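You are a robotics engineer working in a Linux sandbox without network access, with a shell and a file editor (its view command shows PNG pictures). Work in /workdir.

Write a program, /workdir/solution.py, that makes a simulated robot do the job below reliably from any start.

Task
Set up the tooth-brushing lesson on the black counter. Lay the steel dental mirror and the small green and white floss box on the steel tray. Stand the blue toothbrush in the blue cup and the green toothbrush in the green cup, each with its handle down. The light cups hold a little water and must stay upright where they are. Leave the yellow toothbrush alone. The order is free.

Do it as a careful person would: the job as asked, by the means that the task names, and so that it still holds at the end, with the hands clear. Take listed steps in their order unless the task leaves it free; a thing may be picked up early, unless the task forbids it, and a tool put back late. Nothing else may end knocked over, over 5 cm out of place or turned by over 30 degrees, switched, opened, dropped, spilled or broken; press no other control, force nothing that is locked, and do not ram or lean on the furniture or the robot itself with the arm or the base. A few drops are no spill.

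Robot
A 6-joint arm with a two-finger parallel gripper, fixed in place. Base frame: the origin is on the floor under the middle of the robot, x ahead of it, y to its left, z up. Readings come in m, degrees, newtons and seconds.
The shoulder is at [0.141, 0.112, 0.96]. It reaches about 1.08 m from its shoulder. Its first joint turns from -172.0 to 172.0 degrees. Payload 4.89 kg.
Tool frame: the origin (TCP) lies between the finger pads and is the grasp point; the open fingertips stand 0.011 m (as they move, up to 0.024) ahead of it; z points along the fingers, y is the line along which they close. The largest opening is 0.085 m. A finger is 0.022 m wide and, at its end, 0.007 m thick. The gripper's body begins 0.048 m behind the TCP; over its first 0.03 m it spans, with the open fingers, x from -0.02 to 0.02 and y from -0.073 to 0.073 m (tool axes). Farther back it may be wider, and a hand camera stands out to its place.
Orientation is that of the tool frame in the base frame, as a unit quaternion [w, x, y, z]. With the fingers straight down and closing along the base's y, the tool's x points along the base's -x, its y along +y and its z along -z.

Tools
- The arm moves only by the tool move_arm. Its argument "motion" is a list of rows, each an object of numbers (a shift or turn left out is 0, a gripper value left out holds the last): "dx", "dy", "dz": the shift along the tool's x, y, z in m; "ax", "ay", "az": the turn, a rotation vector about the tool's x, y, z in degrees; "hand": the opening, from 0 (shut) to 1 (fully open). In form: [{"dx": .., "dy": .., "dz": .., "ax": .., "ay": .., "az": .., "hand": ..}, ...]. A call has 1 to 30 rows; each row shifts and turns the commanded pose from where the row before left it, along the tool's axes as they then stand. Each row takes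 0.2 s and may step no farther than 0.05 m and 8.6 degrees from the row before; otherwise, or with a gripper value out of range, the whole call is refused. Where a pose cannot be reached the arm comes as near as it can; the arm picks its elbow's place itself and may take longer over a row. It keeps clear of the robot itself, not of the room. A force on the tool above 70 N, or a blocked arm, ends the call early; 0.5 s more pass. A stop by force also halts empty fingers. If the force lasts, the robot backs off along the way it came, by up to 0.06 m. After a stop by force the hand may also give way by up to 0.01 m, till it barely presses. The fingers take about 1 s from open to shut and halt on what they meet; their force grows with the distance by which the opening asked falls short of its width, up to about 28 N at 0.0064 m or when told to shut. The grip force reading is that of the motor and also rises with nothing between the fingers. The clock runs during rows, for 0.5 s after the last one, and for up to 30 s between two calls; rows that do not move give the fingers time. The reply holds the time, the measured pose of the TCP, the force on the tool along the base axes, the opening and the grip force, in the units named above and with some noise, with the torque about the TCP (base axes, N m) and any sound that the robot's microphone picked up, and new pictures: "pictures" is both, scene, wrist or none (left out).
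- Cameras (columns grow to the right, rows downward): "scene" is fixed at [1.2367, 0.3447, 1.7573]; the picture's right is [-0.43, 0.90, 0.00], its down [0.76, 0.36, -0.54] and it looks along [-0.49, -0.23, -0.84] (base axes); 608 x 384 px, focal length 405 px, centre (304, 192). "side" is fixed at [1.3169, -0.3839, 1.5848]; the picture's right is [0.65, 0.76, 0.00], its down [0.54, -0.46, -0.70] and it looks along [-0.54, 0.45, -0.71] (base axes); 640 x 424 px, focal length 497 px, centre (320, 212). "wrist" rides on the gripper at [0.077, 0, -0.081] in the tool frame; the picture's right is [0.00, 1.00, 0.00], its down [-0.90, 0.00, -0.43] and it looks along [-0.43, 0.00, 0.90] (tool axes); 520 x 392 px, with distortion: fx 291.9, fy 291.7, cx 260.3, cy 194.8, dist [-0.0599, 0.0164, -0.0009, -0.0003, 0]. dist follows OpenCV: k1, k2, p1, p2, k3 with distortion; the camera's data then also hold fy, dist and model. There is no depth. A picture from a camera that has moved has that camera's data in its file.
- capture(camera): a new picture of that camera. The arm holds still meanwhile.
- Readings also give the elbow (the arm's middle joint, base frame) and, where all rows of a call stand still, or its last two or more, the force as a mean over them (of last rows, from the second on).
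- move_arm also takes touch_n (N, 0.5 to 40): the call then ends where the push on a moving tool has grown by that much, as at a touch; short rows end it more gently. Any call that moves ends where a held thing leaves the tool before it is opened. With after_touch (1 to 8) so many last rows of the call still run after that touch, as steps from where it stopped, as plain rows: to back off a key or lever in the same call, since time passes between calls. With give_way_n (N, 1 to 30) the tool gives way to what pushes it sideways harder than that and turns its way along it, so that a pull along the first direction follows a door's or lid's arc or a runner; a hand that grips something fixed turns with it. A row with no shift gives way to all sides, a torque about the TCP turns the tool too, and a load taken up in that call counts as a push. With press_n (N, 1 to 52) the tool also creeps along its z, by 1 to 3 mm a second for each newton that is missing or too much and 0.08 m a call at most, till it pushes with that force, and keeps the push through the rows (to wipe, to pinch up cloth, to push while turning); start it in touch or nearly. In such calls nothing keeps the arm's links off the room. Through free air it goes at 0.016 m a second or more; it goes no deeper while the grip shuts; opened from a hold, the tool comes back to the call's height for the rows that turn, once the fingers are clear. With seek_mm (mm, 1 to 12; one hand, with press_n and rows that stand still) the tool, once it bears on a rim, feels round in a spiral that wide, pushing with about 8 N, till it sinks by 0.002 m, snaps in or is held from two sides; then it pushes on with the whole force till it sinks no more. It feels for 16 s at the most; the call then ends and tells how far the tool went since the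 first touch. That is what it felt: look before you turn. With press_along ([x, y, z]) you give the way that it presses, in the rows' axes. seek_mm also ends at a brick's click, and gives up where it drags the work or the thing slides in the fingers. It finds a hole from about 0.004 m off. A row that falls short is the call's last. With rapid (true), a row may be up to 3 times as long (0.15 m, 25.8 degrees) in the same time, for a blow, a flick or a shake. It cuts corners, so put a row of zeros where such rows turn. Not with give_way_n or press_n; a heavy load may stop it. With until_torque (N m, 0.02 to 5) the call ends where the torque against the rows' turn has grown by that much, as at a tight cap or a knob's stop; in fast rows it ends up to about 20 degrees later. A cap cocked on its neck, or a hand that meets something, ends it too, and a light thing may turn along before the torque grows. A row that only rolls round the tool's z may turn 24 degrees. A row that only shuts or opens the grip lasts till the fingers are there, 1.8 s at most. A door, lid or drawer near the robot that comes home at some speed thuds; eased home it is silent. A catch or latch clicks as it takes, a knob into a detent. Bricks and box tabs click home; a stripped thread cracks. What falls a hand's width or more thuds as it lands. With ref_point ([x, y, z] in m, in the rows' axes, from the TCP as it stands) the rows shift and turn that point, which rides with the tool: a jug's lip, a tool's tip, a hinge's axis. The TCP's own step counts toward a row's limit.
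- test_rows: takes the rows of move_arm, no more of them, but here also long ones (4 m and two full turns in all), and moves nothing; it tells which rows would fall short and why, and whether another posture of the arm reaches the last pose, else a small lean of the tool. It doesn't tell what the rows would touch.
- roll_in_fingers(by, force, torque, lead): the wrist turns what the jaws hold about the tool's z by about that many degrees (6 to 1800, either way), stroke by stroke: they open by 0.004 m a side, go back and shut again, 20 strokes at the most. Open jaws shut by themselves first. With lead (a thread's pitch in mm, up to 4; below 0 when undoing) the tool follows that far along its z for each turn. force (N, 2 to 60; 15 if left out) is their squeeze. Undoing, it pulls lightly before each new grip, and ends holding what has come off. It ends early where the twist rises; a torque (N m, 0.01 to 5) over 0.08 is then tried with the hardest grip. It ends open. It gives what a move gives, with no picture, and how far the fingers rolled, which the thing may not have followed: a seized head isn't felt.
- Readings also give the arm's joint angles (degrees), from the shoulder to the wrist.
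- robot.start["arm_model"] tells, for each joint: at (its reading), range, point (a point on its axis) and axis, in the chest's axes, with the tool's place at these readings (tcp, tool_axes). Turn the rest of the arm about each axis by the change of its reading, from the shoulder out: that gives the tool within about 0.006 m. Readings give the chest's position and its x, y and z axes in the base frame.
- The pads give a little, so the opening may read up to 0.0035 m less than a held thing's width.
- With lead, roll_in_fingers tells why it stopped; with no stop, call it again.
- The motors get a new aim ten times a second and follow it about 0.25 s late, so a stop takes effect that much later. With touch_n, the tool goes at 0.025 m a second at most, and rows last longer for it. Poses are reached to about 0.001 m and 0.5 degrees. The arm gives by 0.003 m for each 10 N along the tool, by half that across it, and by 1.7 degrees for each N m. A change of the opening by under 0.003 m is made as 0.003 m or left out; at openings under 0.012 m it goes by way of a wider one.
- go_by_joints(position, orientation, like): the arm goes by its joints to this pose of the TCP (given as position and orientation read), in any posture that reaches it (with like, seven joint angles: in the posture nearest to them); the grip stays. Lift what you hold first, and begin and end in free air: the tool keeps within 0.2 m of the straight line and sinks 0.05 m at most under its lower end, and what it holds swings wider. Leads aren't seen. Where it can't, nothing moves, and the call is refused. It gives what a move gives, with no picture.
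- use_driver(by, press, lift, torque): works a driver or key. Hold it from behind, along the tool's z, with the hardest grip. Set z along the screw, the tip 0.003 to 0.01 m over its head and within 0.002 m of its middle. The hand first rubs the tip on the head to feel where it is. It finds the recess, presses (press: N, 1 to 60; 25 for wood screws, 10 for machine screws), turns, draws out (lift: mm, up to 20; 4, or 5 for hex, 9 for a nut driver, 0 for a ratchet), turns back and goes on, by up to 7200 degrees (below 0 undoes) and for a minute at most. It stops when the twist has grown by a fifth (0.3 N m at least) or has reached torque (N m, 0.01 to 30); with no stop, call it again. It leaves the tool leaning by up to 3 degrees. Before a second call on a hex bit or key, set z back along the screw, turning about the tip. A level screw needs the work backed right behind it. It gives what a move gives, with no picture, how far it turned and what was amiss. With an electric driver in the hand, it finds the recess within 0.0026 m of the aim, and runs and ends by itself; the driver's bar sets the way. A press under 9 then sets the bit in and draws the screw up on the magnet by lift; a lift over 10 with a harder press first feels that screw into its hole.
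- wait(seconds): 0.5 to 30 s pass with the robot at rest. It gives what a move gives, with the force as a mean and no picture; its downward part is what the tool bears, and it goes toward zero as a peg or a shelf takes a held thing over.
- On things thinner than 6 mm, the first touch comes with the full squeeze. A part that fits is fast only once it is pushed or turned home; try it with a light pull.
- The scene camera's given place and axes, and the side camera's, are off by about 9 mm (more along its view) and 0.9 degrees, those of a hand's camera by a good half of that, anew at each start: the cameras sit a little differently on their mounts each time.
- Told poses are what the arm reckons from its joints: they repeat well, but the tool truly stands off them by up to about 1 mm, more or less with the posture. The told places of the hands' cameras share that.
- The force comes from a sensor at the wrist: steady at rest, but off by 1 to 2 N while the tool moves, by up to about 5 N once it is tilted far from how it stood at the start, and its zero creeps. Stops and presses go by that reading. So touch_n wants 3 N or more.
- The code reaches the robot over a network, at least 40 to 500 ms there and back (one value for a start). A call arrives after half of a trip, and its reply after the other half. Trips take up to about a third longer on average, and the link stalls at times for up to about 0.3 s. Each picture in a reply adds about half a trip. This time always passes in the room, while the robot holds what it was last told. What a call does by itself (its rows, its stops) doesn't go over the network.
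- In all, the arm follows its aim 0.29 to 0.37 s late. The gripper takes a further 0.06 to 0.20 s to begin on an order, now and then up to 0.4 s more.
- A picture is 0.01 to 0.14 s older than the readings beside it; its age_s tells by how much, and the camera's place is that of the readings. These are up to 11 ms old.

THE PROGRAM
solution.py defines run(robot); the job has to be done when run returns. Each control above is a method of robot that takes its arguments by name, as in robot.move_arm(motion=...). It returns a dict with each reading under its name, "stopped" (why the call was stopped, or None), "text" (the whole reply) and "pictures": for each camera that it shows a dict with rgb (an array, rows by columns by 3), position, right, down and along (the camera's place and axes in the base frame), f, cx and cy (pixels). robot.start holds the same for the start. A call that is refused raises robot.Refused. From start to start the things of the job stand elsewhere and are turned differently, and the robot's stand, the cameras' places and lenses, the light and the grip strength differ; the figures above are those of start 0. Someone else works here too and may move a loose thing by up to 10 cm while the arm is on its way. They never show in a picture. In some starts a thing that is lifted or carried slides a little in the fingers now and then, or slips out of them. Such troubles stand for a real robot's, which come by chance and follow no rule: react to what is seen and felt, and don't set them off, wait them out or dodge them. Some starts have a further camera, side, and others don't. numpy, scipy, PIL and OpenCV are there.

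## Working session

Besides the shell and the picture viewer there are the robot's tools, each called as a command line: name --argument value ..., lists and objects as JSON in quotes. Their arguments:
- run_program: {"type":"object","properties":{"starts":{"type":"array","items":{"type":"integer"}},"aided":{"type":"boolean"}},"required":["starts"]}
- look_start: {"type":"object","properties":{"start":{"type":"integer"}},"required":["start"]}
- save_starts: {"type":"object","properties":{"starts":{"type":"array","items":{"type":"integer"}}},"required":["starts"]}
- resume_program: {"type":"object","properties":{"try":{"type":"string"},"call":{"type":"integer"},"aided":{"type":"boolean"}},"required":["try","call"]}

Start 0 reads:
time_s: 0.0
position: [0.4406, -0.1102, 1.0879]
orientation: [-0.001, 0.001, 1.0, 0.0]
ft_force: [0.0, 0.0, 0.0]
moment: [0.0, 0.0, 0.0]
opening: 0.0853
finger_force: 0.1
joint angles: [-35.9, -16.0, 0.0, 111.6, 95.6, 90.0, -35.8]
elbow: [-0.0309, 0.074, 1.369]
chest position: [-0.0, -0.0001, 0.96]
chest axes: [[1.0, -0.0002, 0.0], [0.0002, 1.0, 0.0], [0.0, 0.0, 1.0]]
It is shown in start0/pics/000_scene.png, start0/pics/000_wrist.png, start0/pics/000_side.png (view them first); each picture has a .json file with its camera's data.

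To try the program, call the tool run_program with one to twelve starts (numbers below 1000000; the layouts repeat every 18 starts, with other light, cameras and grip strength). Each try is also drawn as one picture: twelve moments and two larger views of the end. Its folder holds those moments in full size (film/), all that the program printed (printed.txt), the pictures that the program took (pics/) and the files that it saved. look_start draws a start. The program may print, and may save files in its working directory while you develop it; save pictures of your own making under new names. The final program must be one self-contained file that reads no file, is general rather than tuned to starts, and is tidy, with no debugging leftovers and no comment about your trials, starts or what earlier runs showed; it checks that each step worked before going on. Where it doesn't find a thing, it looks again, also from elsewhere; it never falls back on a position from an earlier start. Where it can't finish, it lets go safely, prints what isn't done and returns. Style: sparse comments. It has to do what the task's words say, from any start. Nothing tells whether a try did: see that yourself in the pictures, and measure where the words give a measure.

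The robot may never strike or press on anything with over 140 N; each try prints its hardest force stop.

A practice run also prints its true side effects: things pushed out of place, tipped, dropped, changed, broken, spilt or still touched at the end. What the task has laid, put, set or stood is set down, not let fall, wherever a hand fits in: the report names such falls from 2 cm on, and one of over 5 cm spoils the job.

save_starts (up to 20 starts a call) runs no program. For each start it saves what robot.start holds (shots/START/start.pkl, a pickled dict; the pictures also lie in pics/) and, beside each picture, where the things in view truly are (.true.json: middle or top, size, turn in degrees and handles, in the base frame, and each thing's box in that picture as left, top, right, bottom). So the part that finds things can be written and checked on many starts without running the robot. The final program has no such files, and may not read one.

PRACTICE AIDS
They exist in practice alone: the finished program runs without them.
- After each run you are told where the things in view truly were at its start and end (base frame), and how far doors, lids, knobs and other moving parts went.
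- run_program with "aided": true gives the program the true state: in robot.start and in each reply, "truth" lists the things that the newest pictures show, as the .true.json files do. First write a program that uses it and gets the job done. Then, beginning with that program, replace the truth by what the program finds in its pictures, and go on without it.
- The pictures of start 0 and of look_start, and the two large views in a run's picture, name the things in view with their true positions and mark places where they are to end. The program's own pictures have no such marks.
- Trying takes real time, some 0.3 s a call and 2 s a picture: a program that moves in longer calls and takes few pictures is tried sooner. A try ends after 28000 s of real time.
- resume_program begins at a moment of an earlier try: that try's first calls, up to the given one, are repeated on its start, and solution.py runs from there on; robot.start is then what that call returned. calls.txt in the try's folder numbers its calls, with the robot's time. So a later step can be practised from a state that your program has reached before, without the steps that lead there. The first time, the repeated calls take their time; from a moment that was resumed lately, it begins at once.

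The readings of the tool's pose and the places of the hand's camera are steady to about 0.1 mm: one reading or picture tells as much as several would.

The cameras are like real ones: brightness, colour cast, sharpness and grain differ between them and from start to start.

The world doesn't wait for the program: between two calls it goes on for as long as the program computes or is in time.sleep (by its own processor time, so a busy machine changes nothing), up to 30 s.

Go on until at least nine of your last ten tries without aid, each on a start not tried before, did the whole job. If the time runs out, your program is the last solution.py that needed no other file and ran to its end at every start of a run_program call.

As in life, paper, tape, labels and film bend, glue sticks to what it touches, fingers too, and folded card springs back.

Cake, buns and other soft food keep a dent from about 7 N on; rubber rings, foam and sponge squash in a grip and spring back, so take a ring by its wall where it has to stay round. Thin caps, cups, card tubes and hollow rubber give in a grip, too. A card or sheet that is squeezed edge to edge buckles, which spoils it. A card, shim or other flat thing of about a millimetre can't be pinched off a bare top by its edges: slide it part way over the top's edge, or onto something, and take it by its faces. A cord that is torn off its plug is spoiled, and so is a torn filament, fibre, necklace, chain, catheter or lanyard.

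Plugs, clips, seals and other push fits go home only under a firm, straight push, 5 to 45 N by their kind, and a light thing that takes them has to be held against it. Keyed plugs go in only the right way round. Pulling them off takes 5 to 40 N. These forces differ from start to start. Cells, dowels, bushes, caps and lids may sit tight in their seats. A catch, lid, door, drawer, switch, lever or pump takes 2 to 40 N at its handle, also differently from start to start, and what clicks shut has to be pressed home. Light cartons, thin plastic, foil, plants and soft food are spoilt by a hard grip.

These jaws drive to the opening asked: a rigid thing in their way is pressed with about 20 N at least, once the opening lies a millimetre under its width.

```bash
cd /workdir; ls -laR . | head -50; for f in start0/pics/*.json; do echo $f; cat $f; echo; done; nproc; free -g; python3 -c "import cv2, numpy, scipy, sys; print(cv2.__version__, numpy.__version__, scipy.__version__, sys.version)"; pip list 2>/dev/null
```

```text
.:
total 16
drwxr-xr-x  4 agent agent 4096 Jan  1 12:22 .
drwxr-xr-x 22 root  root  4096 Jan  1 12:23 ..
drwxr-xr-x  2 agent agent 4096 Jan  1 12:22 pics
drwxr-xr-x  3 agent agent 4096 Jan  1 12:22 start0

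./pics:
total 8
drwxr-xr-x 2 agent agent 4096 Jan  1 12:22 .
drwxr-xr-x 4 agent agent 4096 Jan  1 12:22 ..

./start0:
total 12
drwxr-xr-x 3 agent agent 4096 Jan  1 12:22 .
drwxr-xr-x 4 agent agent 4096 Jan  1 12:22 ..
drwxr-xr-x 2 agent agent 4096 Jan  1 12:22 pics

./start0/pics:
total 948
drwxr-xr-x 2 agent agent   4096 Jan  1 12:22 .
drwxr-xr-x 3 agent agent   4096 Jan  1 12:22 ..
-rw-r--r-- 1 agent agent    198 Jan  1  1970 000_scene.json
-rw-r--r-- 1 agent agent 302774 Jan  1  1970 000_scene.png
-rw-r--r-- 1 agent agent    196 Jan  1  1970 000_side.json
-rw-r--r-- 1 agent agent 396983 Jan  1  1970 000_side.png
-rw-r--r-- 1 agent agent    277 Jan  1  1970 000_wrist.json
-rw-r--r-- 1 agent agent 248621 Jan  1  1970 000_wrist.png
start0/pics/000_scene.json
{"position": [1.2367, 0.3447, 1.7573], "right": [-0.4263, 0.9046, 0.0], "down": [0.7607, 0.3584, -0.5412], "along": [-0.4896, -0.2307, -0.8409], "f": 404.8, "cx": 304.0, "cy": 192.0, "age_s": 0.059}
start0/pics/000_side.json
{"position": [1.3169, -0.3839, 1.5848], "right": [0.6459, 0.7634, 0.0], "down": [0.543, -0.4595, -0.7029], "along": [-0.5366, 0.454, -0.7113], "f": 497.3, "cx": 320.0, "cy": 212.0, "age_s": 0.068}
start0/pics/000_wrist.json
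{"position": [0.3633, -0.1097, 1.1695], "right": [0.0023, 1.0, 0.0009], "down": [0.9028, -0.0025, 0.4301], "along": [0.4301, -0.0002, -0.9028], "f": 291.9, "cx": 260.3, "cy": 194.8, "fy": 291.7, "dist": [-0.0599, 0.0164, -0.0009, -0.0003, 0], "model": "radial", "age_s": 0.049}
2
               total        used        free      shared  buff/cache   available
Mem:               3           0           3           0           0           3
Swap:              0           0           0
4.12.0 2.3.5 1.16.1 3.13.15 (main, Aug  5 2026, 12:25:43) [GCC 15.3.0]
```

View /workdir/start0/pics/000_scene.png

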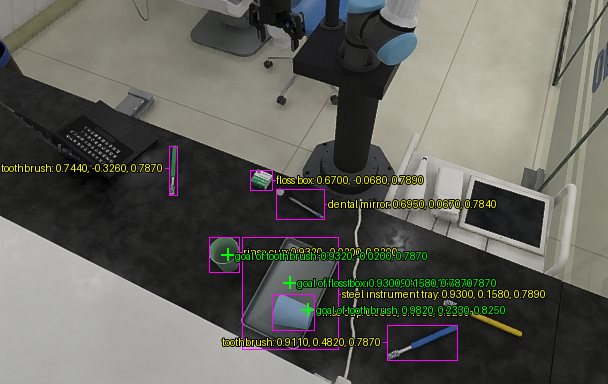

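View /workdir/start0/pics/000_wrist.png

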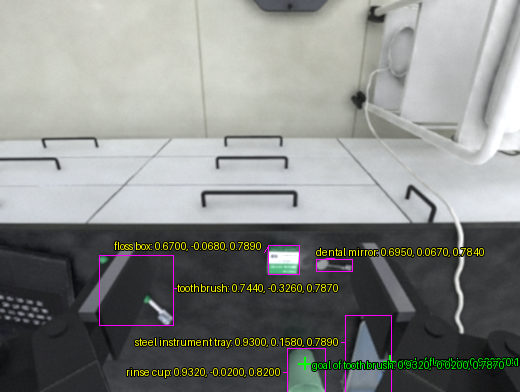

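View /workdir/start0/pics/000_side.png

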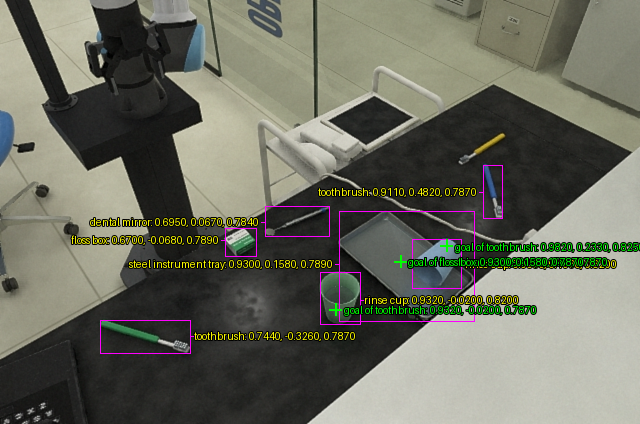

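save_starts --starts '[0,1,2,3,4,5,6,7,8,9,10,11,12,13,14,15,16,17]'

```text
shots/0: start.pkl, pics/000_scene.true.json, pics/000_wrist.true.json, pics/000_side.true.json
shots/1: start.pkl, pics/000_scene.true.json, pics/000_wrist.true.json, pics/000_side.true.json
shots/2: start.pkl, pics/000_scene.true.json, pics/000_wrist.true.json, pics/000_side.true.json
shots/3: start.pkl, pics/000_scene.true.json, pics/000_wrist.true.json, pics/000_side.true.json
shots/4: start.pkl, pics/000_scene.true.json, pics/000_wrist.true.json, pics/000_side.true.json
shots/5: start.pkl, pics/000_scene.true.json, pics/000_wrist.true.json, pics/000_side.true.json
shots/6: start.pkl, pics/000_scene.true.json, pics/000_wrist.true.json, pics/000_side.true.json
shots/7: start.pkl, pics/000_scene.true.json, pics/000_wrist.true.json, pics/000_side.true.json
shots/8: start.pkl, pics/000_scene.true.json, pics/000_wrist.true.json, pics/000_side.true.json
shots/9: start.pkl, pics/000_scene.true.json, pics/000_wrist.true.json, pics/000_side.true.json
shots/10: start.pkl, pics/000_scene.true.json, pics/000_wrist.true.json, pics/000_side.true.json
shots/11: start.pkl, pics/000_scene.true.json, pics/000_wrist.true.json, pics/000_side.true.json
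shots/12: start.pkl, pics/000_scene.true.json, pics/000_wrist.true.json, pics/000_side.true.json
shots/13: start.pkl, pics/000_scene.true.json, pics/000_wrist.true.json, pics/000_side.true.json
shots/14: start.pkl, pics/000_scene.true.json, pics/000_wrist.true.json, pics/000_side.true.json
shots/15: start.pkl, pics/000_scene.true.json, pics/000_wrist.true.json, pics/000_side.true.json
shots/16: start.pkl, pics/000_scene.true.json, pics/000_wrist.true.json, pics/000_side.true.json
shots/17: start.pkl, pics/000_scene.true.json, pics/000_wrist.true.json, pics/000_side.true.json
```

```bash
cd /workdir; ls -R shots/0; cat shots/0/pics/000_scene.true.json; echo; python3 -c "
import pickle
d=pickle.load(open('shots/0/start.pkl','rb'))
for k,v in d.items():
    if k=='pictures':
        for c,p in v.items(): print(c,{a:(b if a!='rgb' else b.shape) for a,b in p.items()})
    else: print(k,repr(v))
"
```

```text
shots/0:
pics
start.pkl

shots/0/pics:
000_scene.json
000_scene.png
000_scene.true.json
000_side.json
000_side.png
000_side.true.json
000_wrist.json
000_wrist.png
000_wrist.true.json
{"time_s": 0.0, "things": [{"name": "dental mirror", "centre": [0.695, 0.067, 0.784], "size": [0.16, 0.022, 0.009], "yaw": -100.0, "tilt": 0, "foot_top_z": [0.78, 0.789], "box": [276, 189, 324, 219]}, {"name": "steel instrument tray", "centre": [0.93, 0.158, 0.789], "size": [0.25, 0.15, 0.018], "yaw": 0.0, "tilt": 0, "foot_top_z": [0.78, 0.798], "box": [242, 237, 338, 349]}, {"name": "floss box", "centre": [0.67, -0.068, 0.789], "size": [0.048, 0.045, 0.018], "yaw": -92.0, "tilt": 0, "foot_top_z": [0.78, 0.798], "box": [250, 170, 272, 190]}, {"name": "toothbrush", "centre": [0.911, 0.482, 0.787], "size": [0.18, 0.012, 0.015], "yaw": -43.0, "tilt": 0, "foot_top_z": [0.78, 0.795], "box": [387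, 325, 457, 360]}, {"name": "rinse cup", "centre": [0.988, 0.193, 0.82], "size": [0.071, 0.068, 0.08], "yaw": -175.0, "tilt": 93, "foot_top_z": [0.77, 0.87], "box": [272, 294, 314, 330]}, {"name": "toothbrush", "centre": [0.744, -0.326, 0.787], "size": [0.18, 0.012, 0.015], "yaw": 32.0, "tilt": 0, "foot_top_z": [0.78, 0.795], "box": [169, 146, 177, 195]}, {"name": "rinse cup", "centre": [0.932, -0.02, 0.82], "size": [0.071, 0.068, 0.08], "yaw": 37.0, "tilt": 0, "foot_top_z": [0.78, 0.86], "box": [209, 237, 239, 272]}]}
stopped None
text 'time_s: 0.0\nposition: [0.4406, -0.1102, 1.0879]\norientation: [-0.001, 0.001, 1.0, 0.0]\nft_force: [0.0, 0.0, 0.0]\nmoment: [0.0, 0.0, 0.0]\nopening: 0.0853\nfinger_force: 0.1\njoint angles: [-35.9, -16.0, 0.0, 111.6, 95.6, 90.0, -35.8]\nelbow: [-0.0309, 0.074, 1.369]\nchest position: [-0.0, -0.0001, 0.96]\nchest axes: [[1.0, -0.0002, 0.0], [0.0002, 1.0, 0.0], [0.0, 0.0, 1.0]]'
time_s 0.0
position [0.4406, -0.1102, 1.0879]
orientation [-0.001, 0.001, 1.0, 0.0]
ft_force [0.0, 0.0, 0.0]
moment [0.0, 0.0, 0.0]
opening 0.0853
finger_force 0.1
joint angles [-35.9, -16.0, 0.0, 111.6, 95.6, 90.0, -35.8]
elbow [-0.0309, 0.074, 1.369]
chest position [-0.0, -0.0001, 0.96]
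chest axes [[1.0, -0.0002, 0.0], [0.0002, 1.0, 0.0], [0.0, 0.0, 1.0]]
scene {'position': array([1.2367, 0.3447, 1.7573]), 'right': array([-0.4263,  0.9046,  0.    ]), 'down': array([ 0.7607,  0.3584, -0.5412]), 'along': array([-0.4896, -0.2307, -0.8409]), 'f': 404.8, 'cx': 304.0, 'cy': 192.0, 'age_s': 0.059, 'rgb': (384, 608, 3)}
wrist {'position': array([ 0.3633, -0.1097,  1.1695]), 'right': array([2.3e-03, 1.0e+00, 9.0e-04]), 'down': array([ 0.9028, -0.0025,  0.4301]), 'along': array([ 4.301e-01, -2.000e-04, -9.028e-01]), 'f': 291.9, 'cx': 260.3, 'cy': 194.8, 'fy': 291.7, 'dist': array([-0.0599,  0.0164, -0.0009, -0.0003,  0.    ]), 'model': 'radial', 'age_s': 0.049, 'rgb': (392, 520, 3)}
side {'position': array([ 1.3169, -0.3839,  1.5848]), 'right': array([0.6459, 0.7634, 0.    ]), 'down': array([ 0.543 , -0.4595, -0.7029]), 'along': array([-0.5366,  0.454 , -0.7113]), 'f': 497.3, 'cx': 320.0, 'cy': 212.0, 'age_s': 0.068, 'rgb': (424, 640, 3)}
arm_model {'at': [-35.88, -15.97, 0.0, 111.61, 95.59, 90.03, -35.77], 'range': [[-170.0, 170.0], [-95.0, 112.0], [0.0, 0.0], [2.0, 164.0], [-66.0, 273.0], [-170.0, 170.0], [-175.0, 175.0]], 'point': [[0.06, 0.0, 0.0], [0.1409, 0.1118, 0.0], [0.1409, 0.1118, 0.0], [-0.0306, 0.0742, 0.4086], [0.2855, -0.1544, 0.3701], [0.3599, -0.0515, 0.3701], [0.4408, -0.1101, 0.27]], 'axis': [[0.0, 0.0, 1.0], [0.586, 0.8103, 0.0], [0.0, 0.0, 0.0], [0.586, 0.8103, 0.0], [-0.586, -0.8103, 0.0], [-0.8103, 0.586, 0.001], [-0.0011, 0.0001, -1.0]], 'slides': [False, False, False, False, False, False, False], 'tcp': [0.4407, -0.1101, 0.1279], 'tool_axes': [[-1.0, 0.0018, 0.0011], [0.0018, 1.0, 0.0001], [-0.0011, 0.0001, -1.0]]}
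```

```bash
cd /workdir; cat > lst.py <<'E'
import json,sys,pickle,glob
for s in sys.argv[1:]:
    d=pickle.load(open(f'shots/{s}/start.pkl','rb'))
    print('== start',s,d['position'],d['chest position'],d['chest axes'][0],list(d['pictures']), 'scene',d['pictures']['scene']['position'], d['pictures']['scene']['rgb'].shape, d['pictures']['wrist']['rgb'].shape, d['pictures']['wrist']['f'], d['arm_model']['point'][1])
    seen={}
    for f in sorted(glob.glob(f'shots/{s}/pics/*.true.json')):
        for t in json.load(open(f))['things']:
            seen[(t['name'],tuple(t['centre']))]=t
    for k in sorted(seen):
        t=seen[k]; print('   ',t['name'],t['centre'],t['size'],t['yaw'],t['tilt'],t['foot_top_z'], {a:b for a,b in t.items() if a not in('name','centre','size','yaw','tilt','foot_top_z','box')} or '')
E
python3 lst.py $(seq 0 17)
```

```text
== start 0 [0.4406, -0.1102, 1.0879] [-0.0, -0.0001, 0.96] [1.0, -0.0002, 0.0] ['scene', 'wrist', 'side'] scene [1.2367 0.3447 1.7573] (384, 608, 3) (392, 520, 3) 291.9 [0.1409, 0.1118, 0.0]
    dental mirror [0.695, 0.067, 0.784] [0.16, 0.022, 0.009] -100.0 0 [0.78, 0.789] 
    floss box [0.67, -0.068, 0.789] [0.048, 0.045, 0.018] -92.0 0 [0.78, 0.798] 
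    rinse cup [0.932, -0.02, 0.82] [0.071, 0.068, 0.08] 37.0 0 [0.78, 0.86] 
    rinse cup [0.988, 0.193, 0.82] [0.071, 0.068, 0.08] -175.0 93 [0.77, 0.87] 
    steel instrument tray [0.93, 0.158, 0.789] [0.25, 0.15, 0.018] 0.0 0 [0.78, 0.798] 
    toothbrush [0.744, -0.326, 0.787] [0.18, 0.012, 0.015] 32.0 0 [0.78, 0.795] 
    toothbrush [0.911, 0.482, 0.787] [0.18, 0.012, 0.015] -43.0 0 [0.78, 0.795] 
== start 1 [0.3672, 0.2336, 1.12] [0.0, -0.0001, 0.9599] [1.0, -0.0002, 0.0] ['scene', 'wrist', 'side'] scene [0.4222 0.8042 1.6193] (384, 608, 3) (392, 520, 3) 291.9 [0.0198, 0.132, 0.0]
    dental mirror [0.736, 0.063, 0.784] [0.16, 0.022, 0.009] 178.0 0 [0.78, 0.789] 
    floss box [0.597, 0.026, 0.789] [0.048, 0.045, 0.018] 179.0 0 [0.78, 0.798] 
    rinse cup [0.598, 0.339, 0.82] [0.071, 0.068, 0.08] -87.0 0 [0.78, 0.86] 
    rinse cup [0.749, -0.218, 0.82] [0.071, 0.068, 0.08] 128.0 0 [0.78, 0.86] 
    steel instrument tray [0.852, 0.18, 0.789] [0.25, 0.15, 0.018] 177.0 0 [0.78, 0.798] 
    toothbrush [0.608, 0.53, 0.787] [0.18, 0.012, 0.015] 132.0 0 [0.78, 0.795] 
    toothbrush [0.609, -0.196, 0.787] [0.18, 0.012, 0.015] 78.0 0 [0.78, 0.795] 
== start 2 [0.3312, -0.4584, 1.0787] [0.0, -0.0, 0.96] [1.0, 0.0002, 0.0] ['scene', 'wrist', 'side'] scene [0.665  0.3646 1.6443] (384, 608, 3) (392, 520, 3) 291.9 [0.1926, 0.0381, 0.0]
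    dental mirror [0.6, -0.356, 0.784] [0.16, 0.022, 0.009] -45.0 0 [0.78, 0.789] 
    floss box [0.484, -0.399, 0.789] [0.048, 0.045, 0.018] 116.0 0 [0.78, 0.798] 
    rinse cup [0.327, -0.731, 0.82] [0.071, 0.068, 0.08] -11.0 0 [0.78, 0.86] 
    rinse cup [1.08, -0.319, 0.82] [0.071, 0.068, 0.08] 92.0 0 [0.78, 0.86] 
    steel instrument tray [0.716, -0.528, 0.789] [0.25, 0.15, 0.018] -45.0 0 [0.78, 0.798] 
    toothbrush [0.571, -0.721, 0.787] [0.18, 0.012, 0.015] -67.0 0 [0.78, 0.795] 
    toothbrush [0.899, -0.084, 0.787] [0.18, 0.012, 0.015] 37.0 0 [0.78, 0.795] 
== start 3 [0.4199, 0.2705, 1.1072] [0.0, 0.0, 0.9599] [1.0, -0.0002, 0.0] ['scene', 'wrist', 'side'] scene [ 0.4066 -0.5709  1.5895] (384, 608, 3) (392, 520, 3) 291.9 [0.0137, 0.13, 0.0]
    dental mirror [0.82, 0.045, 0.784] [0.16, 0.022, 0.009] 95.0 0 [0.78, 0.789] 
    floss box [0.601, -0.157, 0.789] [0.048, 0.045, 0.018] -71.0 0 [0.78, 0.798] 
    rinse cup [0.694, 0.133, 0.82] [0.071, 0.068, 0.08] -164.0 0 [0.78, 0.86] 
    rinse cup [0.768, -0.135, 0.82] [0.071, 0.068, 0.08] 18.0 0 [0.78, 0.86] 
    steel instrument tray [0.944, -0.027, 0.789] [0.25, 0.15, 0.018] -94.0 0 [0.78, 0.798] 
    toothbrush [0.641, 0.402, 0.787] [0.18, 0.012, 0.015] 47.0 0 [0.78, 0.795] 
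    toothbrush [0.862, -0.273, 0.787] [0.18, 0.012, 0.015] 157.0 0 [0.78, 0.795] 
== start 4 [0.4921, 0.0439, 1.1748] [0.0, 0.0002, 0.96] [1.0, -0.0002, 0.0] ['scene', 'wrist', 'side'] scene [1.0132 0.7458 1.8774] (384, 608, 3) (392, 520, 3) 291.9 [0.0892, 0.1349, 0.0]
    dental mirror [0.625, 0.155, 0.784] [0.16, 0.022, 0.009] 175.0 0 [0.78, 0.789] 
    floss box [0.591, -0.236, 0.789] [0.048, 0.045, 0.018] 165.0 0 [0.78, 0.798] 
    rinse cup [0.577, 0.057, 0.82] [0.071, 0.068, 0.08] -73.0 0 [0.78, 0.86] 
    rinse cup [0.896, -0.312, 0.82] [0.071, 0.068, 0.08] 134.0 0 [0.78, 0.86] 
    steel instrument tray [0.873, -0.063, 0.789] [0.25, 0.15, 0.018] 79.0 0 [0.78, 0.798] 
    toothbrush [0.788, -0.445, 0.787] [0.18, 0.012, 0.015] -82.0 0 [0.78, 0.795] 
    toothbrush [0.838, 0.275, 0.787] [0.18, 0.012, 0.015] 8.0 0 [0.78, 0.795] 
== start 5 [0.4873, 0.0828, 1.1171] [0.0002, 0.0001, 0.96] [1.0, 0.0, 0.0] ['scene', 'wrist', 'side'] scene [ 0.885  -0.4594  1.7545] (384, 608, 3) (392, 520, 3) 291.9 [0.0767, 0.137, 0.0]
    dental mirror [0.641, 0.155, 0.784] [0.16, 0.022, 0.009] 166.0 0 [0.78, 0.789] 
    floss box [0.628, -0.103, 0.789] [0.048, 0.045, 0.018] -178.0 0 [0.78, 0.798] 
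    rinse cup [0.614, 0.43, 0.82] [0.071, 0.068, 0.08] 93.0 0 [0.78, 0.86] 
    rinse cup [0.98, -0.242, 0.82] [0.071, 0.068, 0.08] -53.0 0 [0.78, 0.86] 
    steel instrument tray [0.886, 0.045, 0.789] [0.25, 0.15, 0.018] 29.0 0 [0.78, 0.798] 
    toothbrush [0.645, -0.246, 0.787] [0.18, 0.012, 0.015] 130.0 0 [0.78, 0.795] 
    toothbrush [0.674, 0.464, 0.787] [0.18, 0.012, 0.015] 89.0 0 [0.78, 0.795] 
== start 6 [0.4742, -0.346, 1.1456] [-0.0, -0.0, 0.96] [1.0, -0.0002, 0.0] ['scene', 'wrist', 'side'] scene [0.2911 0.6868 1.518 ] (384, 608, 3) (392, 520, 3) 291.9 [0.1719, 0.0807, 0.0]
    dental mirror [0.595, 0.178, 0.784] [0.16, 0.022, 0.009] -172.0 0 [0.78, 0.789] 
    floss box [0.574, 0.043, 0.789] [0.048, 0.045, 0.018] 175.0 0 [0.78, 0.798] 
    rinse cup [0.768, 0.336, 0.82] [0.071, 0.068, 0.08] -90.0 0 [0.78, 0.86] 
    rinse cup [0.79, -0.159, 0.82] [0.071, 0.068, 0.08] -113.0 0 [0.78, 0.86] 
    steel instrument tray [0.83, 0.175, 0.789] [0.25, 0.15, 0.018] 0.0 0 [0.78, 0.798] 
    toothbrush [0.595, -0.254, 0.787] [0.18, 0.012, 0.015] 119.0 0 [0.78, 0.795] 
    toothbrush [0.729, 0.421, 0.787] [0.18, 0.012, 0.015] -16.0 0 [0.78, 0.795] 
== start 7 [0.55, -0.0739, 1.0919] [0.0, -0.0001, 0.96] [1.0, -0.0002, 0.0] ['scene', 'wrist', 'side'] scene [0.4316 0.6191 1.6502] (384, 608, 3) (392, 520, 3) 291.9 [0.1167, 0.1258, 0.0]
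    dental mirror [0.635, 0.055, 0.784] [0.16, 0.022, 0.009] -39.0 0 [0.78, 0.789] 
    floss box [0.745, -0.088, 0.789] [0.048, 0.045, 0.018] 177.0 0 [0.78, 0.798] 
    rinse cup [0.634, 0.362, 0.82] [0.071, 0.068, 0.08] 101.0 0 [0.78, 0.86] 
    rinse cup [0.964, -0.115, 0.82] [0.071, 0.068, 0.08] 163.0 0 [0.78, 0.86] 
    steel instrument tray [0.865, 0.043, 0.789] [0.25, 0.15, 0.018] 171.0 0 [0.78, 0.798] 
    toothbrush [0.776, 0.174, 0.787] [0.18, 0.012, 0.015] -180.0 0 [0.78, 0.795] 
    toothbrush [0.87, -0.328, 0.787] [0.18, 0.012, 0.015] -47.0 0 [0.78, 0.795] 
== start 8 [0.4655, -0.3416, 1.1406] [-0.0002, -0.0, 0.96] [1.0, -0.0002, 0.0] ['scene', 'wrist', 'side'] scene [1.2873 0.0678 1.7242] (384, 608, 3) (392, 520, 3) 291.9 [0.1727, 0.0796, 0.0]
    dental mirror [0.791, 0.017, 0.784] [0.16, 0.022, 0.009] 0.0 0 [0.78, 0.789] 
    floss box [0.733, -0.039, 0.789] [0.048, 0.045, 0.018] -114.0 0 [0.78, 0.798] 
    rinse cup [0.973, 0.157, 0.82] [0.071, 0.068, 0.08] 40.0 0 [0.78, 0.86] 
    rinse cup [0.976, -0.413, 0.82] [0.071, 0.068, 0.08] -152.0 0 [0.78, 0.86] 
    steel instrument tray [0.993, -0.144, 0.789] [0.25, 0.15, 0.018] -89.0 0 [0.78, 0.798] 
    toothbrush [0.681, 0.254, 0.787] [0.18, 0.012, 0.015] -19.0 0 [0.78, 0.795] 
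    toothbrush [0.733, -0.376, 0.787] [0.18, 0.012, 0.015] 32.0 0 [0.78, 0.795] 
== start 9 [0.5562, -0.2298, 1.0912] [0.0001, -0.0, 0.9599] [1.0, -0.0002, 0.0] ['scene', 'wrist', 'side'] scene [0.3326 0.7419 1.3943] (384, 608, 3) (392, 520, 3) 291.9 [0.1469, 0.1072, 0.0]
    dental mirror [0.712, 0.195, 0.784] [0.16, 0.022, 0.009] -48.0 0 [0.78, 0.789] 
    floss box [0.698, 0.013, 0.789] [0.048, 0.045, 0.018] 173.0 0 [0.78, 0.798] 
    rinse cup [0.87, -0.21, 0.82] [0.071, 0.068, 0.08] -136.0 0 [0.78, 0.86] 
    rinse cup [0.915, 0.41, 0.82] [0.071, 0.068, 0.08] -171.0 0 [0.78, 0.86] 
    steel instrument tray [0.93, 0.208, 0.789] [0.25, 0.15, 0.018] 0.0 0 [0.78, 0.798] 
    toothbrush [0.707, 0.393, 0.787] [0.18, 0.012, 0.015] -95.0 0 [0.78, 0.795] 
    toothbrush [0.715, -0.171, 0.787] [0.18, 0.012, 0.015] -49.0 0 [0.78, 0.795] 
== start 10 [0.3401, -0.406, 1.1644] [0.0, -0.0001, 0.9599] [1.0, -0.0002, 0.0] ['scene', 'wrist', 'side'] scene [0.8217 0.4836 1.7456] (384, 608, 3) (392, 520, 3) 291.9 [0.1906, 0.0445, 0.0]
    dental mirror [0.667, 0.04, 0.784] [0.16, 0.022, 0.009] 110.0 0 [0.78, 0.789] 
    floss box [0.751, 0.035, 0.789] [0.048, 0.045, 0.018] -172.0 0 [0.78, 0.798] 
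    rinse cup [0.579, -0.237, 0.82] [0.071, 0.068, 0.08] 12.0 0 [0.78, 0.86] 
    rinse cup [0.839, 0.059, 0.82] [0.071, 0.068, 0.08] 102.0 0 [0.78, 0.86] 
    steel instrument tray [0.864, -0.155, 0.789] [0.25, 0.15, 0.018] -155.0 0 [0.78, 0.798] 
    toothbrush [0.779, 0.21, 0.787] [0.18, 0.012, 0.015] -117.0 0 [0.78, 0.795] 
    toothbrush [0.802, -0.402, 0.787] [0.18, 0.012, 0.015] 175.0 0 [0.78, 0.795] 
== start 11 [0.5301, 0.1352, 1.0842] [-0.0001, 0.0001, 0.9601] [1.0, 0.0, 0.0] ['scene', 'wrist', 'side'] scene [0.7595 0.6244 1.7481] (384, 608, 3) (392, 520, 3) 291.9 [0.0597, 0.138, 0.0]
    dental mirror [0.648, 0.14, 0.784] [0.16, 0.022, 0.009] -169.0 0 [0.78, 0.789] 
    floss box [0.636, 0.005, 0.789] [0.048, 0.045, 0.018] -50.0 0 [0.78, 0.798] 
    rinse cup [0.96, 0.111, 0.82] [0.071, 0.068, 0.08] -36.0 0 [0.78, 0.86] 
    rinse cup [1.01, -0.327, 0.82] [0.071, 0.068, 0.08] 79.0 0 [0.78, 0.86] 
    steel instrument tray [0.842, -0.093, 0.789] [0.25, 0.15, 0.018] 139.0 0 [0.78, 0.798] 
    toothbrush [0.766, -0.333, 0.787] [0.18, 0.012, 0.015] 134.0 0 [0.78, 0.795] 
    toothbrush [0.852, 0.388, 0.787] [0.18, 0.012, 0.015] -132.0 0 [0.78, 0.795] 
== start 12 [0.5127, 0.3598, 1.109] [-0.0001, 0.0, 0.9602] [1.0, -0.0002, 0.0] ['scene', 'wrist', 'side'] scene [0.6842 0.6918 1.6128] (384, 608, 3) (392, 520, 3) 291.9 [0.0015, 0.125, 0.0]
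    dental mirror [0.683, -0.294, 0.784] [0.16, 0.022, 0.009] -12.0 0 [0.78, 0.789] 
    floss box [0.62, 0.046, 0.789] [0.048, 0.045, 0.018] 171.0 0 [0.78, 0.798] 
    rinse cup [0.815, 0.282, 0.82] [0.071, 0.068, 0.08] 86.0 0 [0.78, 0.86] 
    rinse cup [0.924, -0.303, 0.82] [0.071, 0.068, 0.08] 121.0 0 [0.78, 0.86] 
    steel instrument tray [0.777, -0.143, 0.789] [0.25, 0.15, 0.018] -172.0 0 [0.78, 0.798] 
    toothbrush [0.759, 0.31, 0.791] [0.18, 0.012, 0.015] -84.0 2 [0.78, 0.801] 
    toothbrush [0.841, 0.016, 0.787] [0.18, 0.012, 0.015] -175.0 0 [0.78, 0.795] 
    toothbrush [0.908, -0.437, 0.787] [0.18, 0.012, 0.015] -167.0 0 [0.78, 0.795] 
== start 13 [0.4378, 0.4146, 1.1569] [0.0, -0.0, 0.9601] [1.0, -0.0002, 0.0] ['scene', 'wrist', 'side'] scene [1.0098 0.5666 1.7496] (384, 608, 3) (392, 520, 3) 291.9 [-0.0168, 0.1147, 0.0]
    dental mirror [0.655, 0.041, 0.784] [0.16, 0.022, 0.009] 97.0 0 [0.78, 0.789] 
    floss box [0.865, -0.068, 0.789] [0.048, 0.045, 0.018] -172.0 0 [0.78, 0.798] 
    rinse cup [0.675, -0.119, 0.82] [0.071, 0.068, 0.08] 111.0 0 [0.78, 0.86] 
    rinse cup [0.682, 0.279, 0.82] [0.071, 0.068, 0.08] -134.0 0 [0.78, 0.86] 
    steel instrument tray [0.88, 0.092, 0.789] [0.25, 0.15, 0.018] 0.0 0 [0.78, 0.798] 
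    toothbrush [0.802, -0.328, 0.787] [0.18, 0.012, 0.015] -85.0 0 [0.78, 0.795] 
    toothbrush [0.852, 0.461, 0.787] [0.18, 0.012, 0.015] -54.0 0 [0.78, 0.795] 
== start 14 [0.4035, -0.1694, 1.0762] [0.0003, 0.0002, 0.9598] [1.0, -0.0002, 0.0] ['scene', 'wrist', 'side'] scene [ 1.0111 -0.5997  1.6651] (384, 608, 3) (392, 520, 3) 291.9 [0.1603, 0.0948, 0.0]
    dental mirror [0.573, 0.0, 0.784] [0.16, 0.022, 0.009] 133.0 0 [0.78, 0.789] 
    floss box [0.608, -0.179, 0.789] [0.048, 0.045, 0.018] 81.0 0 [0.78, 0.798] 
    rinse cup [0.799, 0.271, 0.82] [0.071, 0.068, 0.08] -119.0 0 [0.78, 0.86] 
    rinse cup [0.9, -0.396, 0.82] [0.071, 0.068, 0.08] -120.0 0 [0.78, 0.86] 
    steel instrument tray [0.839, -0.128, 0.789] [0.25, 0.15, 0.018] 12.0 0 [0.78, 0.798] 
    toothbrush [0.677, -0.326, 0.787] [0.18, 0.012, 0.015] 135.0 0 [0.78, 0.795] 
    toothbrush [0.854, 0.038, 0.787] [0.18, 0.012, 0.015] 7.0 0 [0.78, 0.795] 
== start 15 [0.5392, 0.1986, 1.1642] [-0.0, 0.0001, 0.9599] [1.0, 0.0, 0.0] ['scene', 'wrist', 'side'] scene [0.7769 0.6698 1.6257] (384, 608, 3) (392, 520, 3) 291.9 [0.0419, 0.1368, 0.0]
    dental mirror [0.644, 0.027, 0.784] [0.16, 0.022, 0.009] -177.0 0 [0.78, 0.789] 
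    floss box [0.667, -0.17, 0.789] [0.048, 0.045, 0.018] 78.0 0 [0.78, 0.798] 
    rinse cup [0.867, 0.366, 0.82] [0.071, 0.068, 0.08] -165.0 0 [0.78, 0.86] 
    rinse cup [0.936, -0.286, 0.82] [0.071, 0.068, 0.08] 24.0 0 [0.78, 0.86] 
    steel instrument tray [0.909, -0.115, 0.789] [0.25, 0.15, 0.018] 172.0 0 [0.78, 0.798] 
    toothbrush [0.648, -0.318, 0.787] [0.18, 0.012, 0.015] 13.0 0 [0.78, 0.795] 
    toothbrush [0.657, 0.076, 0.787] [0.18, 0.012, 0.015] 177.0 0 [0.78, 0.795] 
== start 16 [0.3478, 0.2892, 1.1663] [0.0, -0.0001, 0.9598] [1.0, 0.0, 0.0] ['scene', 'wrist', 'side'] scene [0.6341 0.6052 1.6624] (384, 608, 3) (392, 520, 3) 291.9 [-0.0005, 0.124, 0.0]
    dental mirror [0.613, 0.112, 0.784] [0.16, 0.022, 0.009] -86.0 0 [0.78, 0.789] 
    floss box [0.683, 0.008, 0.789] [0.048, 0.045, 0.018] 62.0 0 [0.78, 0.798] 
    rinse cup [0.645, -0.158, 0.82] [0.071, 0.068, 0.08] 45.0 0 [0.78, 0.86] 
    rinse cup [0.888, 0.152, 0.82] [0.071, 0.068, 0.08] 67.0 0 [0.78, 0.86] 
    steel instrument tray [0.869, -0.086, 0.789] [0.25, 0.15, 0.018] -125.0 0 [0.78, 0.798] 
    toothbrush [0.694, 0.181, 0.787] [0.18, 0.012, 0.015] 83.0 0 [0.78, 0.795] 
    toothbrush [0.835, -0.318, 0.787] [0.18, 0.012, 0.015] 42.0 0 [0.78, 0.795] 
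== start 17 [0.5549, -0.0804, 1.1369] [-0.0001, 0.0, 0.96] [1.0, 0.0, 0.0] ['scene', 'wrist', 'side'] scene [0.8656 0.3937 1.7131] (384, 608, 3) (392, 520, 3) 291.9 [0.1178, 0.1253, 0.0]
    dental mirror [0.63, -0.152, 0.784] [0.16, 0.022, 0.009] 77.0 0 [0.78, 0.789] 
    floss box [0.707, -0.141, 0.789] [0.048, 0.045, 0.018] 128.0 0 [0.78, 0.798] 
    rinse cup [0.735, 0.046, 0.82] [0.071, 0.068, 0.08] -6.0 0 [0.78, 0.86] 
    rinse cup [0.94, -0.402, 0.82] [0.071, 0.068, 0.08] 174.0 0 [0.78, 0.86] 
    steel instrument tray [0.916, -0.063, 0.789] [0.25, 0.15, 0.018] 94.0 0 [0.78, 0.798] 
    toothbrush [0.739, -0.378, 0.787] [0.18, 0.012, 0.015] 20.0 0 [0.78, 0.795] 
    toothbrush [0.928, 0.193, 0.787] [0.18, 0.012, 0.015] 24.0 0 [0.78, 0.795] 
```

```bash
cd /workdir; mkdir -p v; cat > mont.py <<'E'
import sys,cv2,numpy as np
def mont(files,cols,out,scale=1.0,labels=None):
    ims=[f if isinstance(f,np.ndarray) else cv2.imread(f) for f in files]
    ims=[cv2.resize(i,None,fx=scale,fy=scale,interpolation=cv2.INTER_CUBIC if scale>1 else cv2.INTER_AREA) if scale!=1 else i for i in ims]
    h=max(i.shape[0] for i in ims); w=max(i.shape[1] for i in ims)
    rows=(len(ims)+cols-1)//cols
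    M=np.zeros((rows*h,cols*w,3),np.uint8)
    for k,i in enumerate(ims):
        r,c=divmod(k,cols); M[r*h:r*h+i.shape[0],c*w:c*w+i.shape[1]]=i
        l=labels[k] if labels else (files[k][-28:] if isinstance(files[k],str) else str(k))
        cv2.putText(M,l,(c*w+3,r*h+14),0,0.45,(0,0,255),1)
    cv2.imwrite(out,M)
if __name__=='__main__':
    mont(sys.argv[4:],int(sys.argv[2]),sys.argv[1],float(sys.argv[3]))
E
python3 mont.py v/a.png 3 1 shots/{0,1,2,3,4,5,6,7,8}/pics/000_scene.png;python3 mont.py v/b.png 3 1 shots/{9,10,11,12,13,14,15,16,17}/pics/000_scene.png
```

```text
(no output)
```

View /workdir/v/a.png

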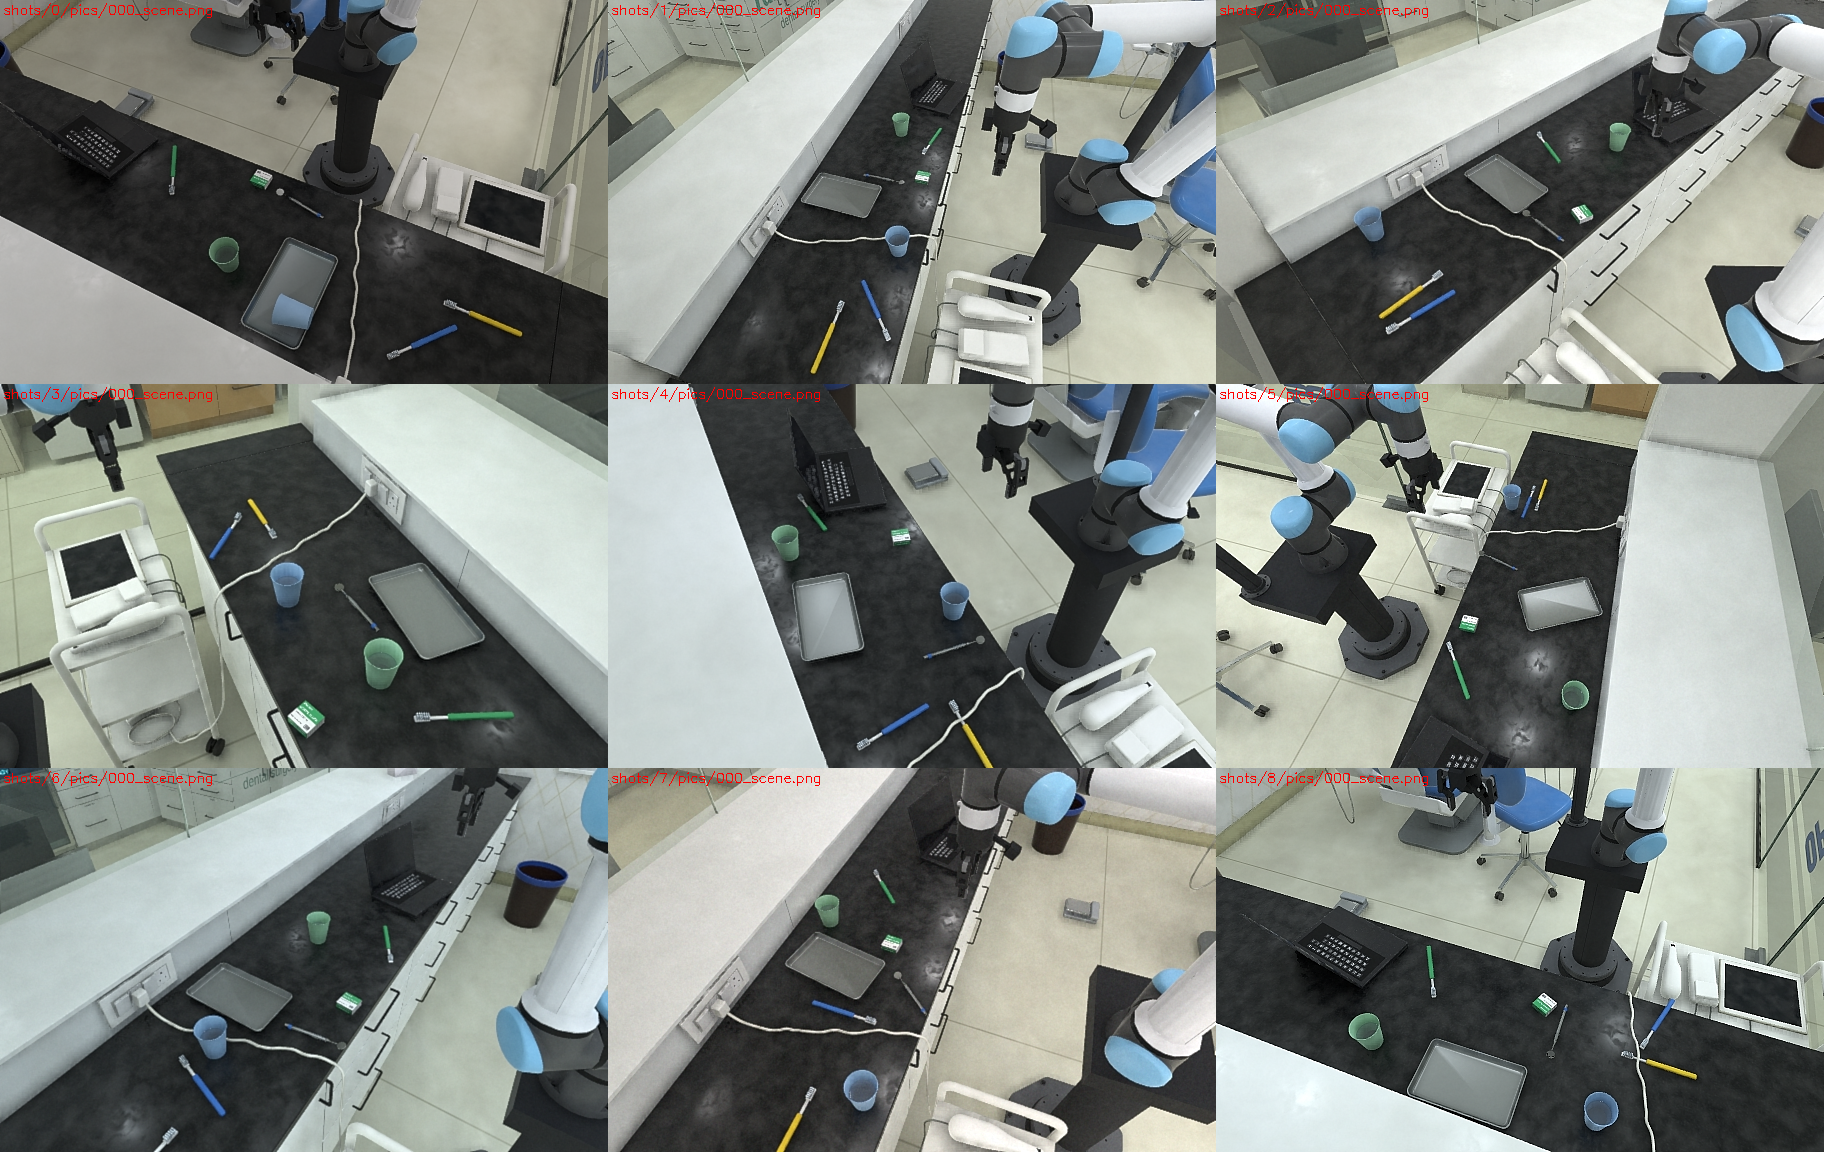

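View /workdir/v/b.png

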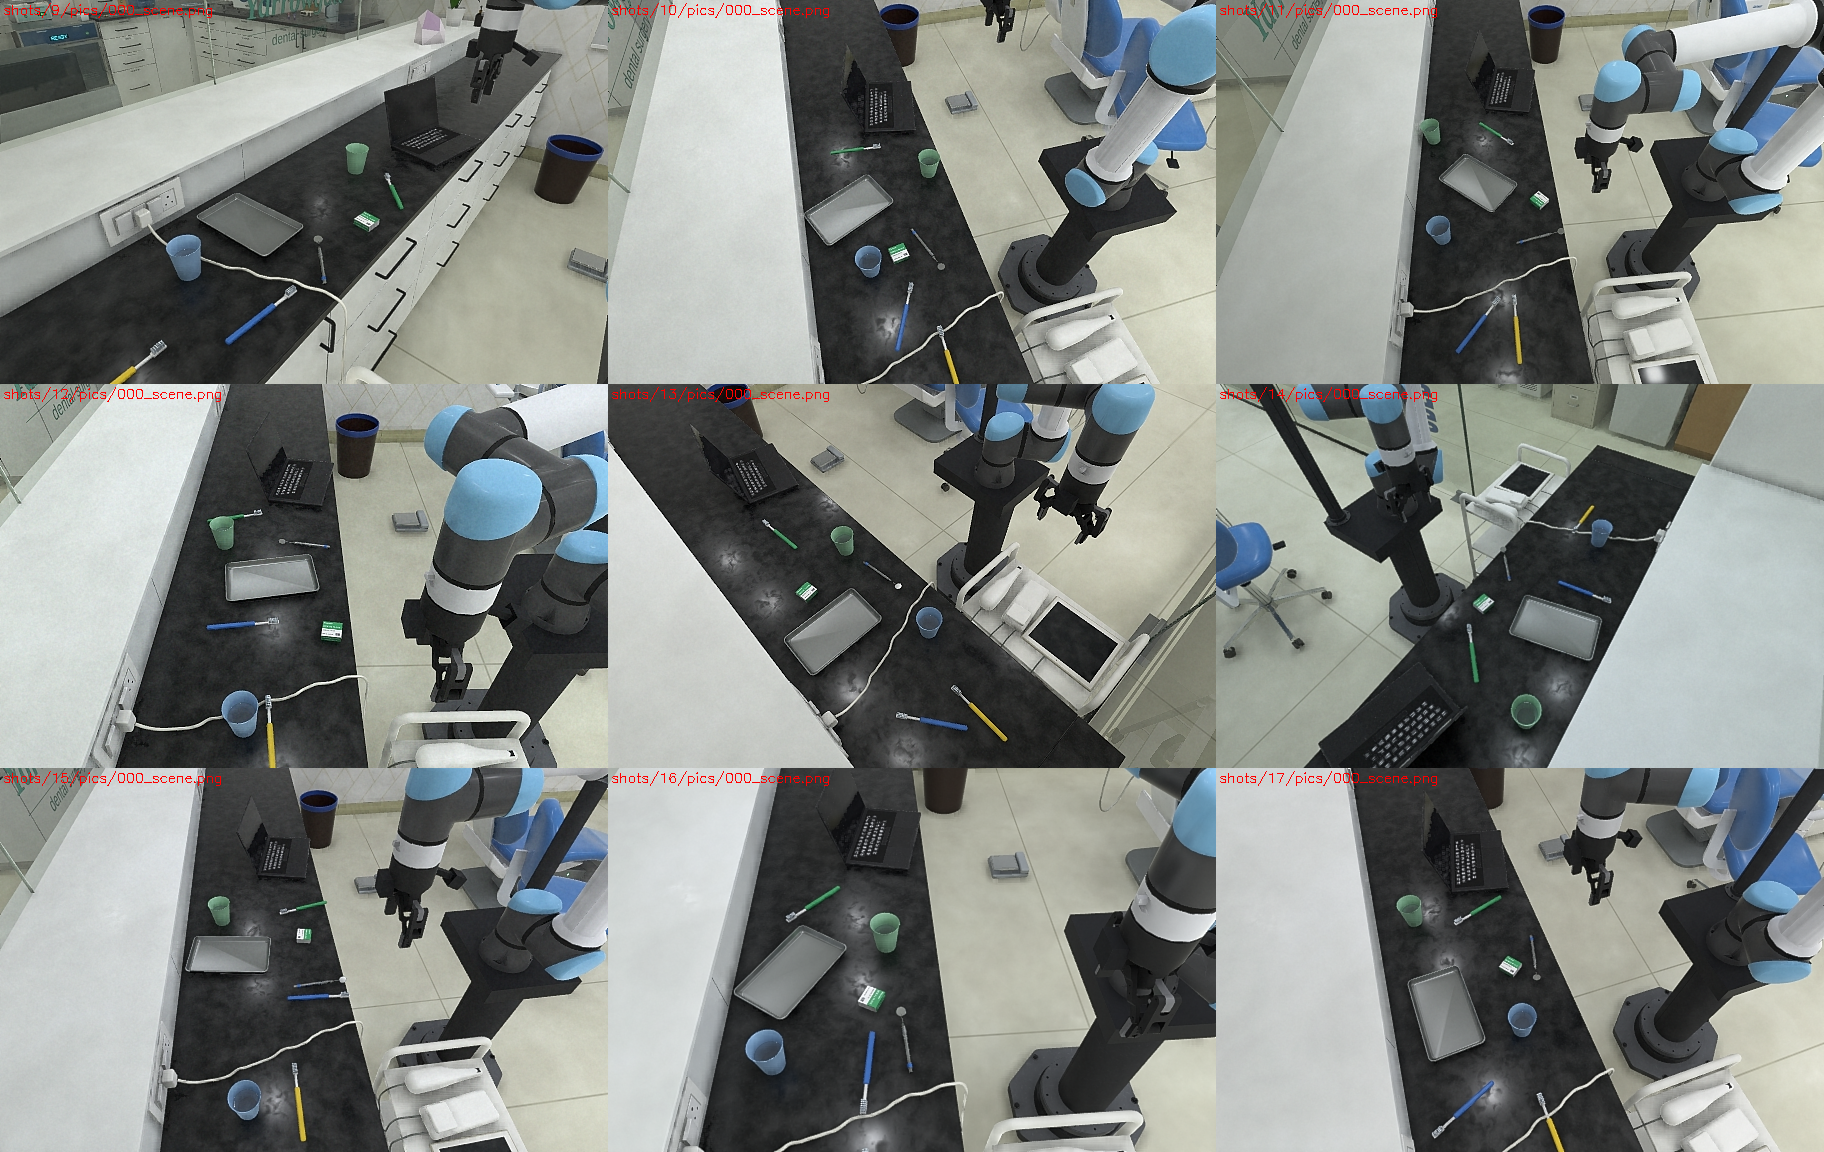

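```bash
cd /workdir; python3 mont.py v/a.png 3 1 shots/{0,1,2,3,4,5,6,7,8}/pics/000_side.png;python3 mont.py v/b.png 4 0.9 shots/{0,1,2,3,4,5,6,7,8,9,12,17}/pics/000_wrist.png
```

```text
(no output)
```

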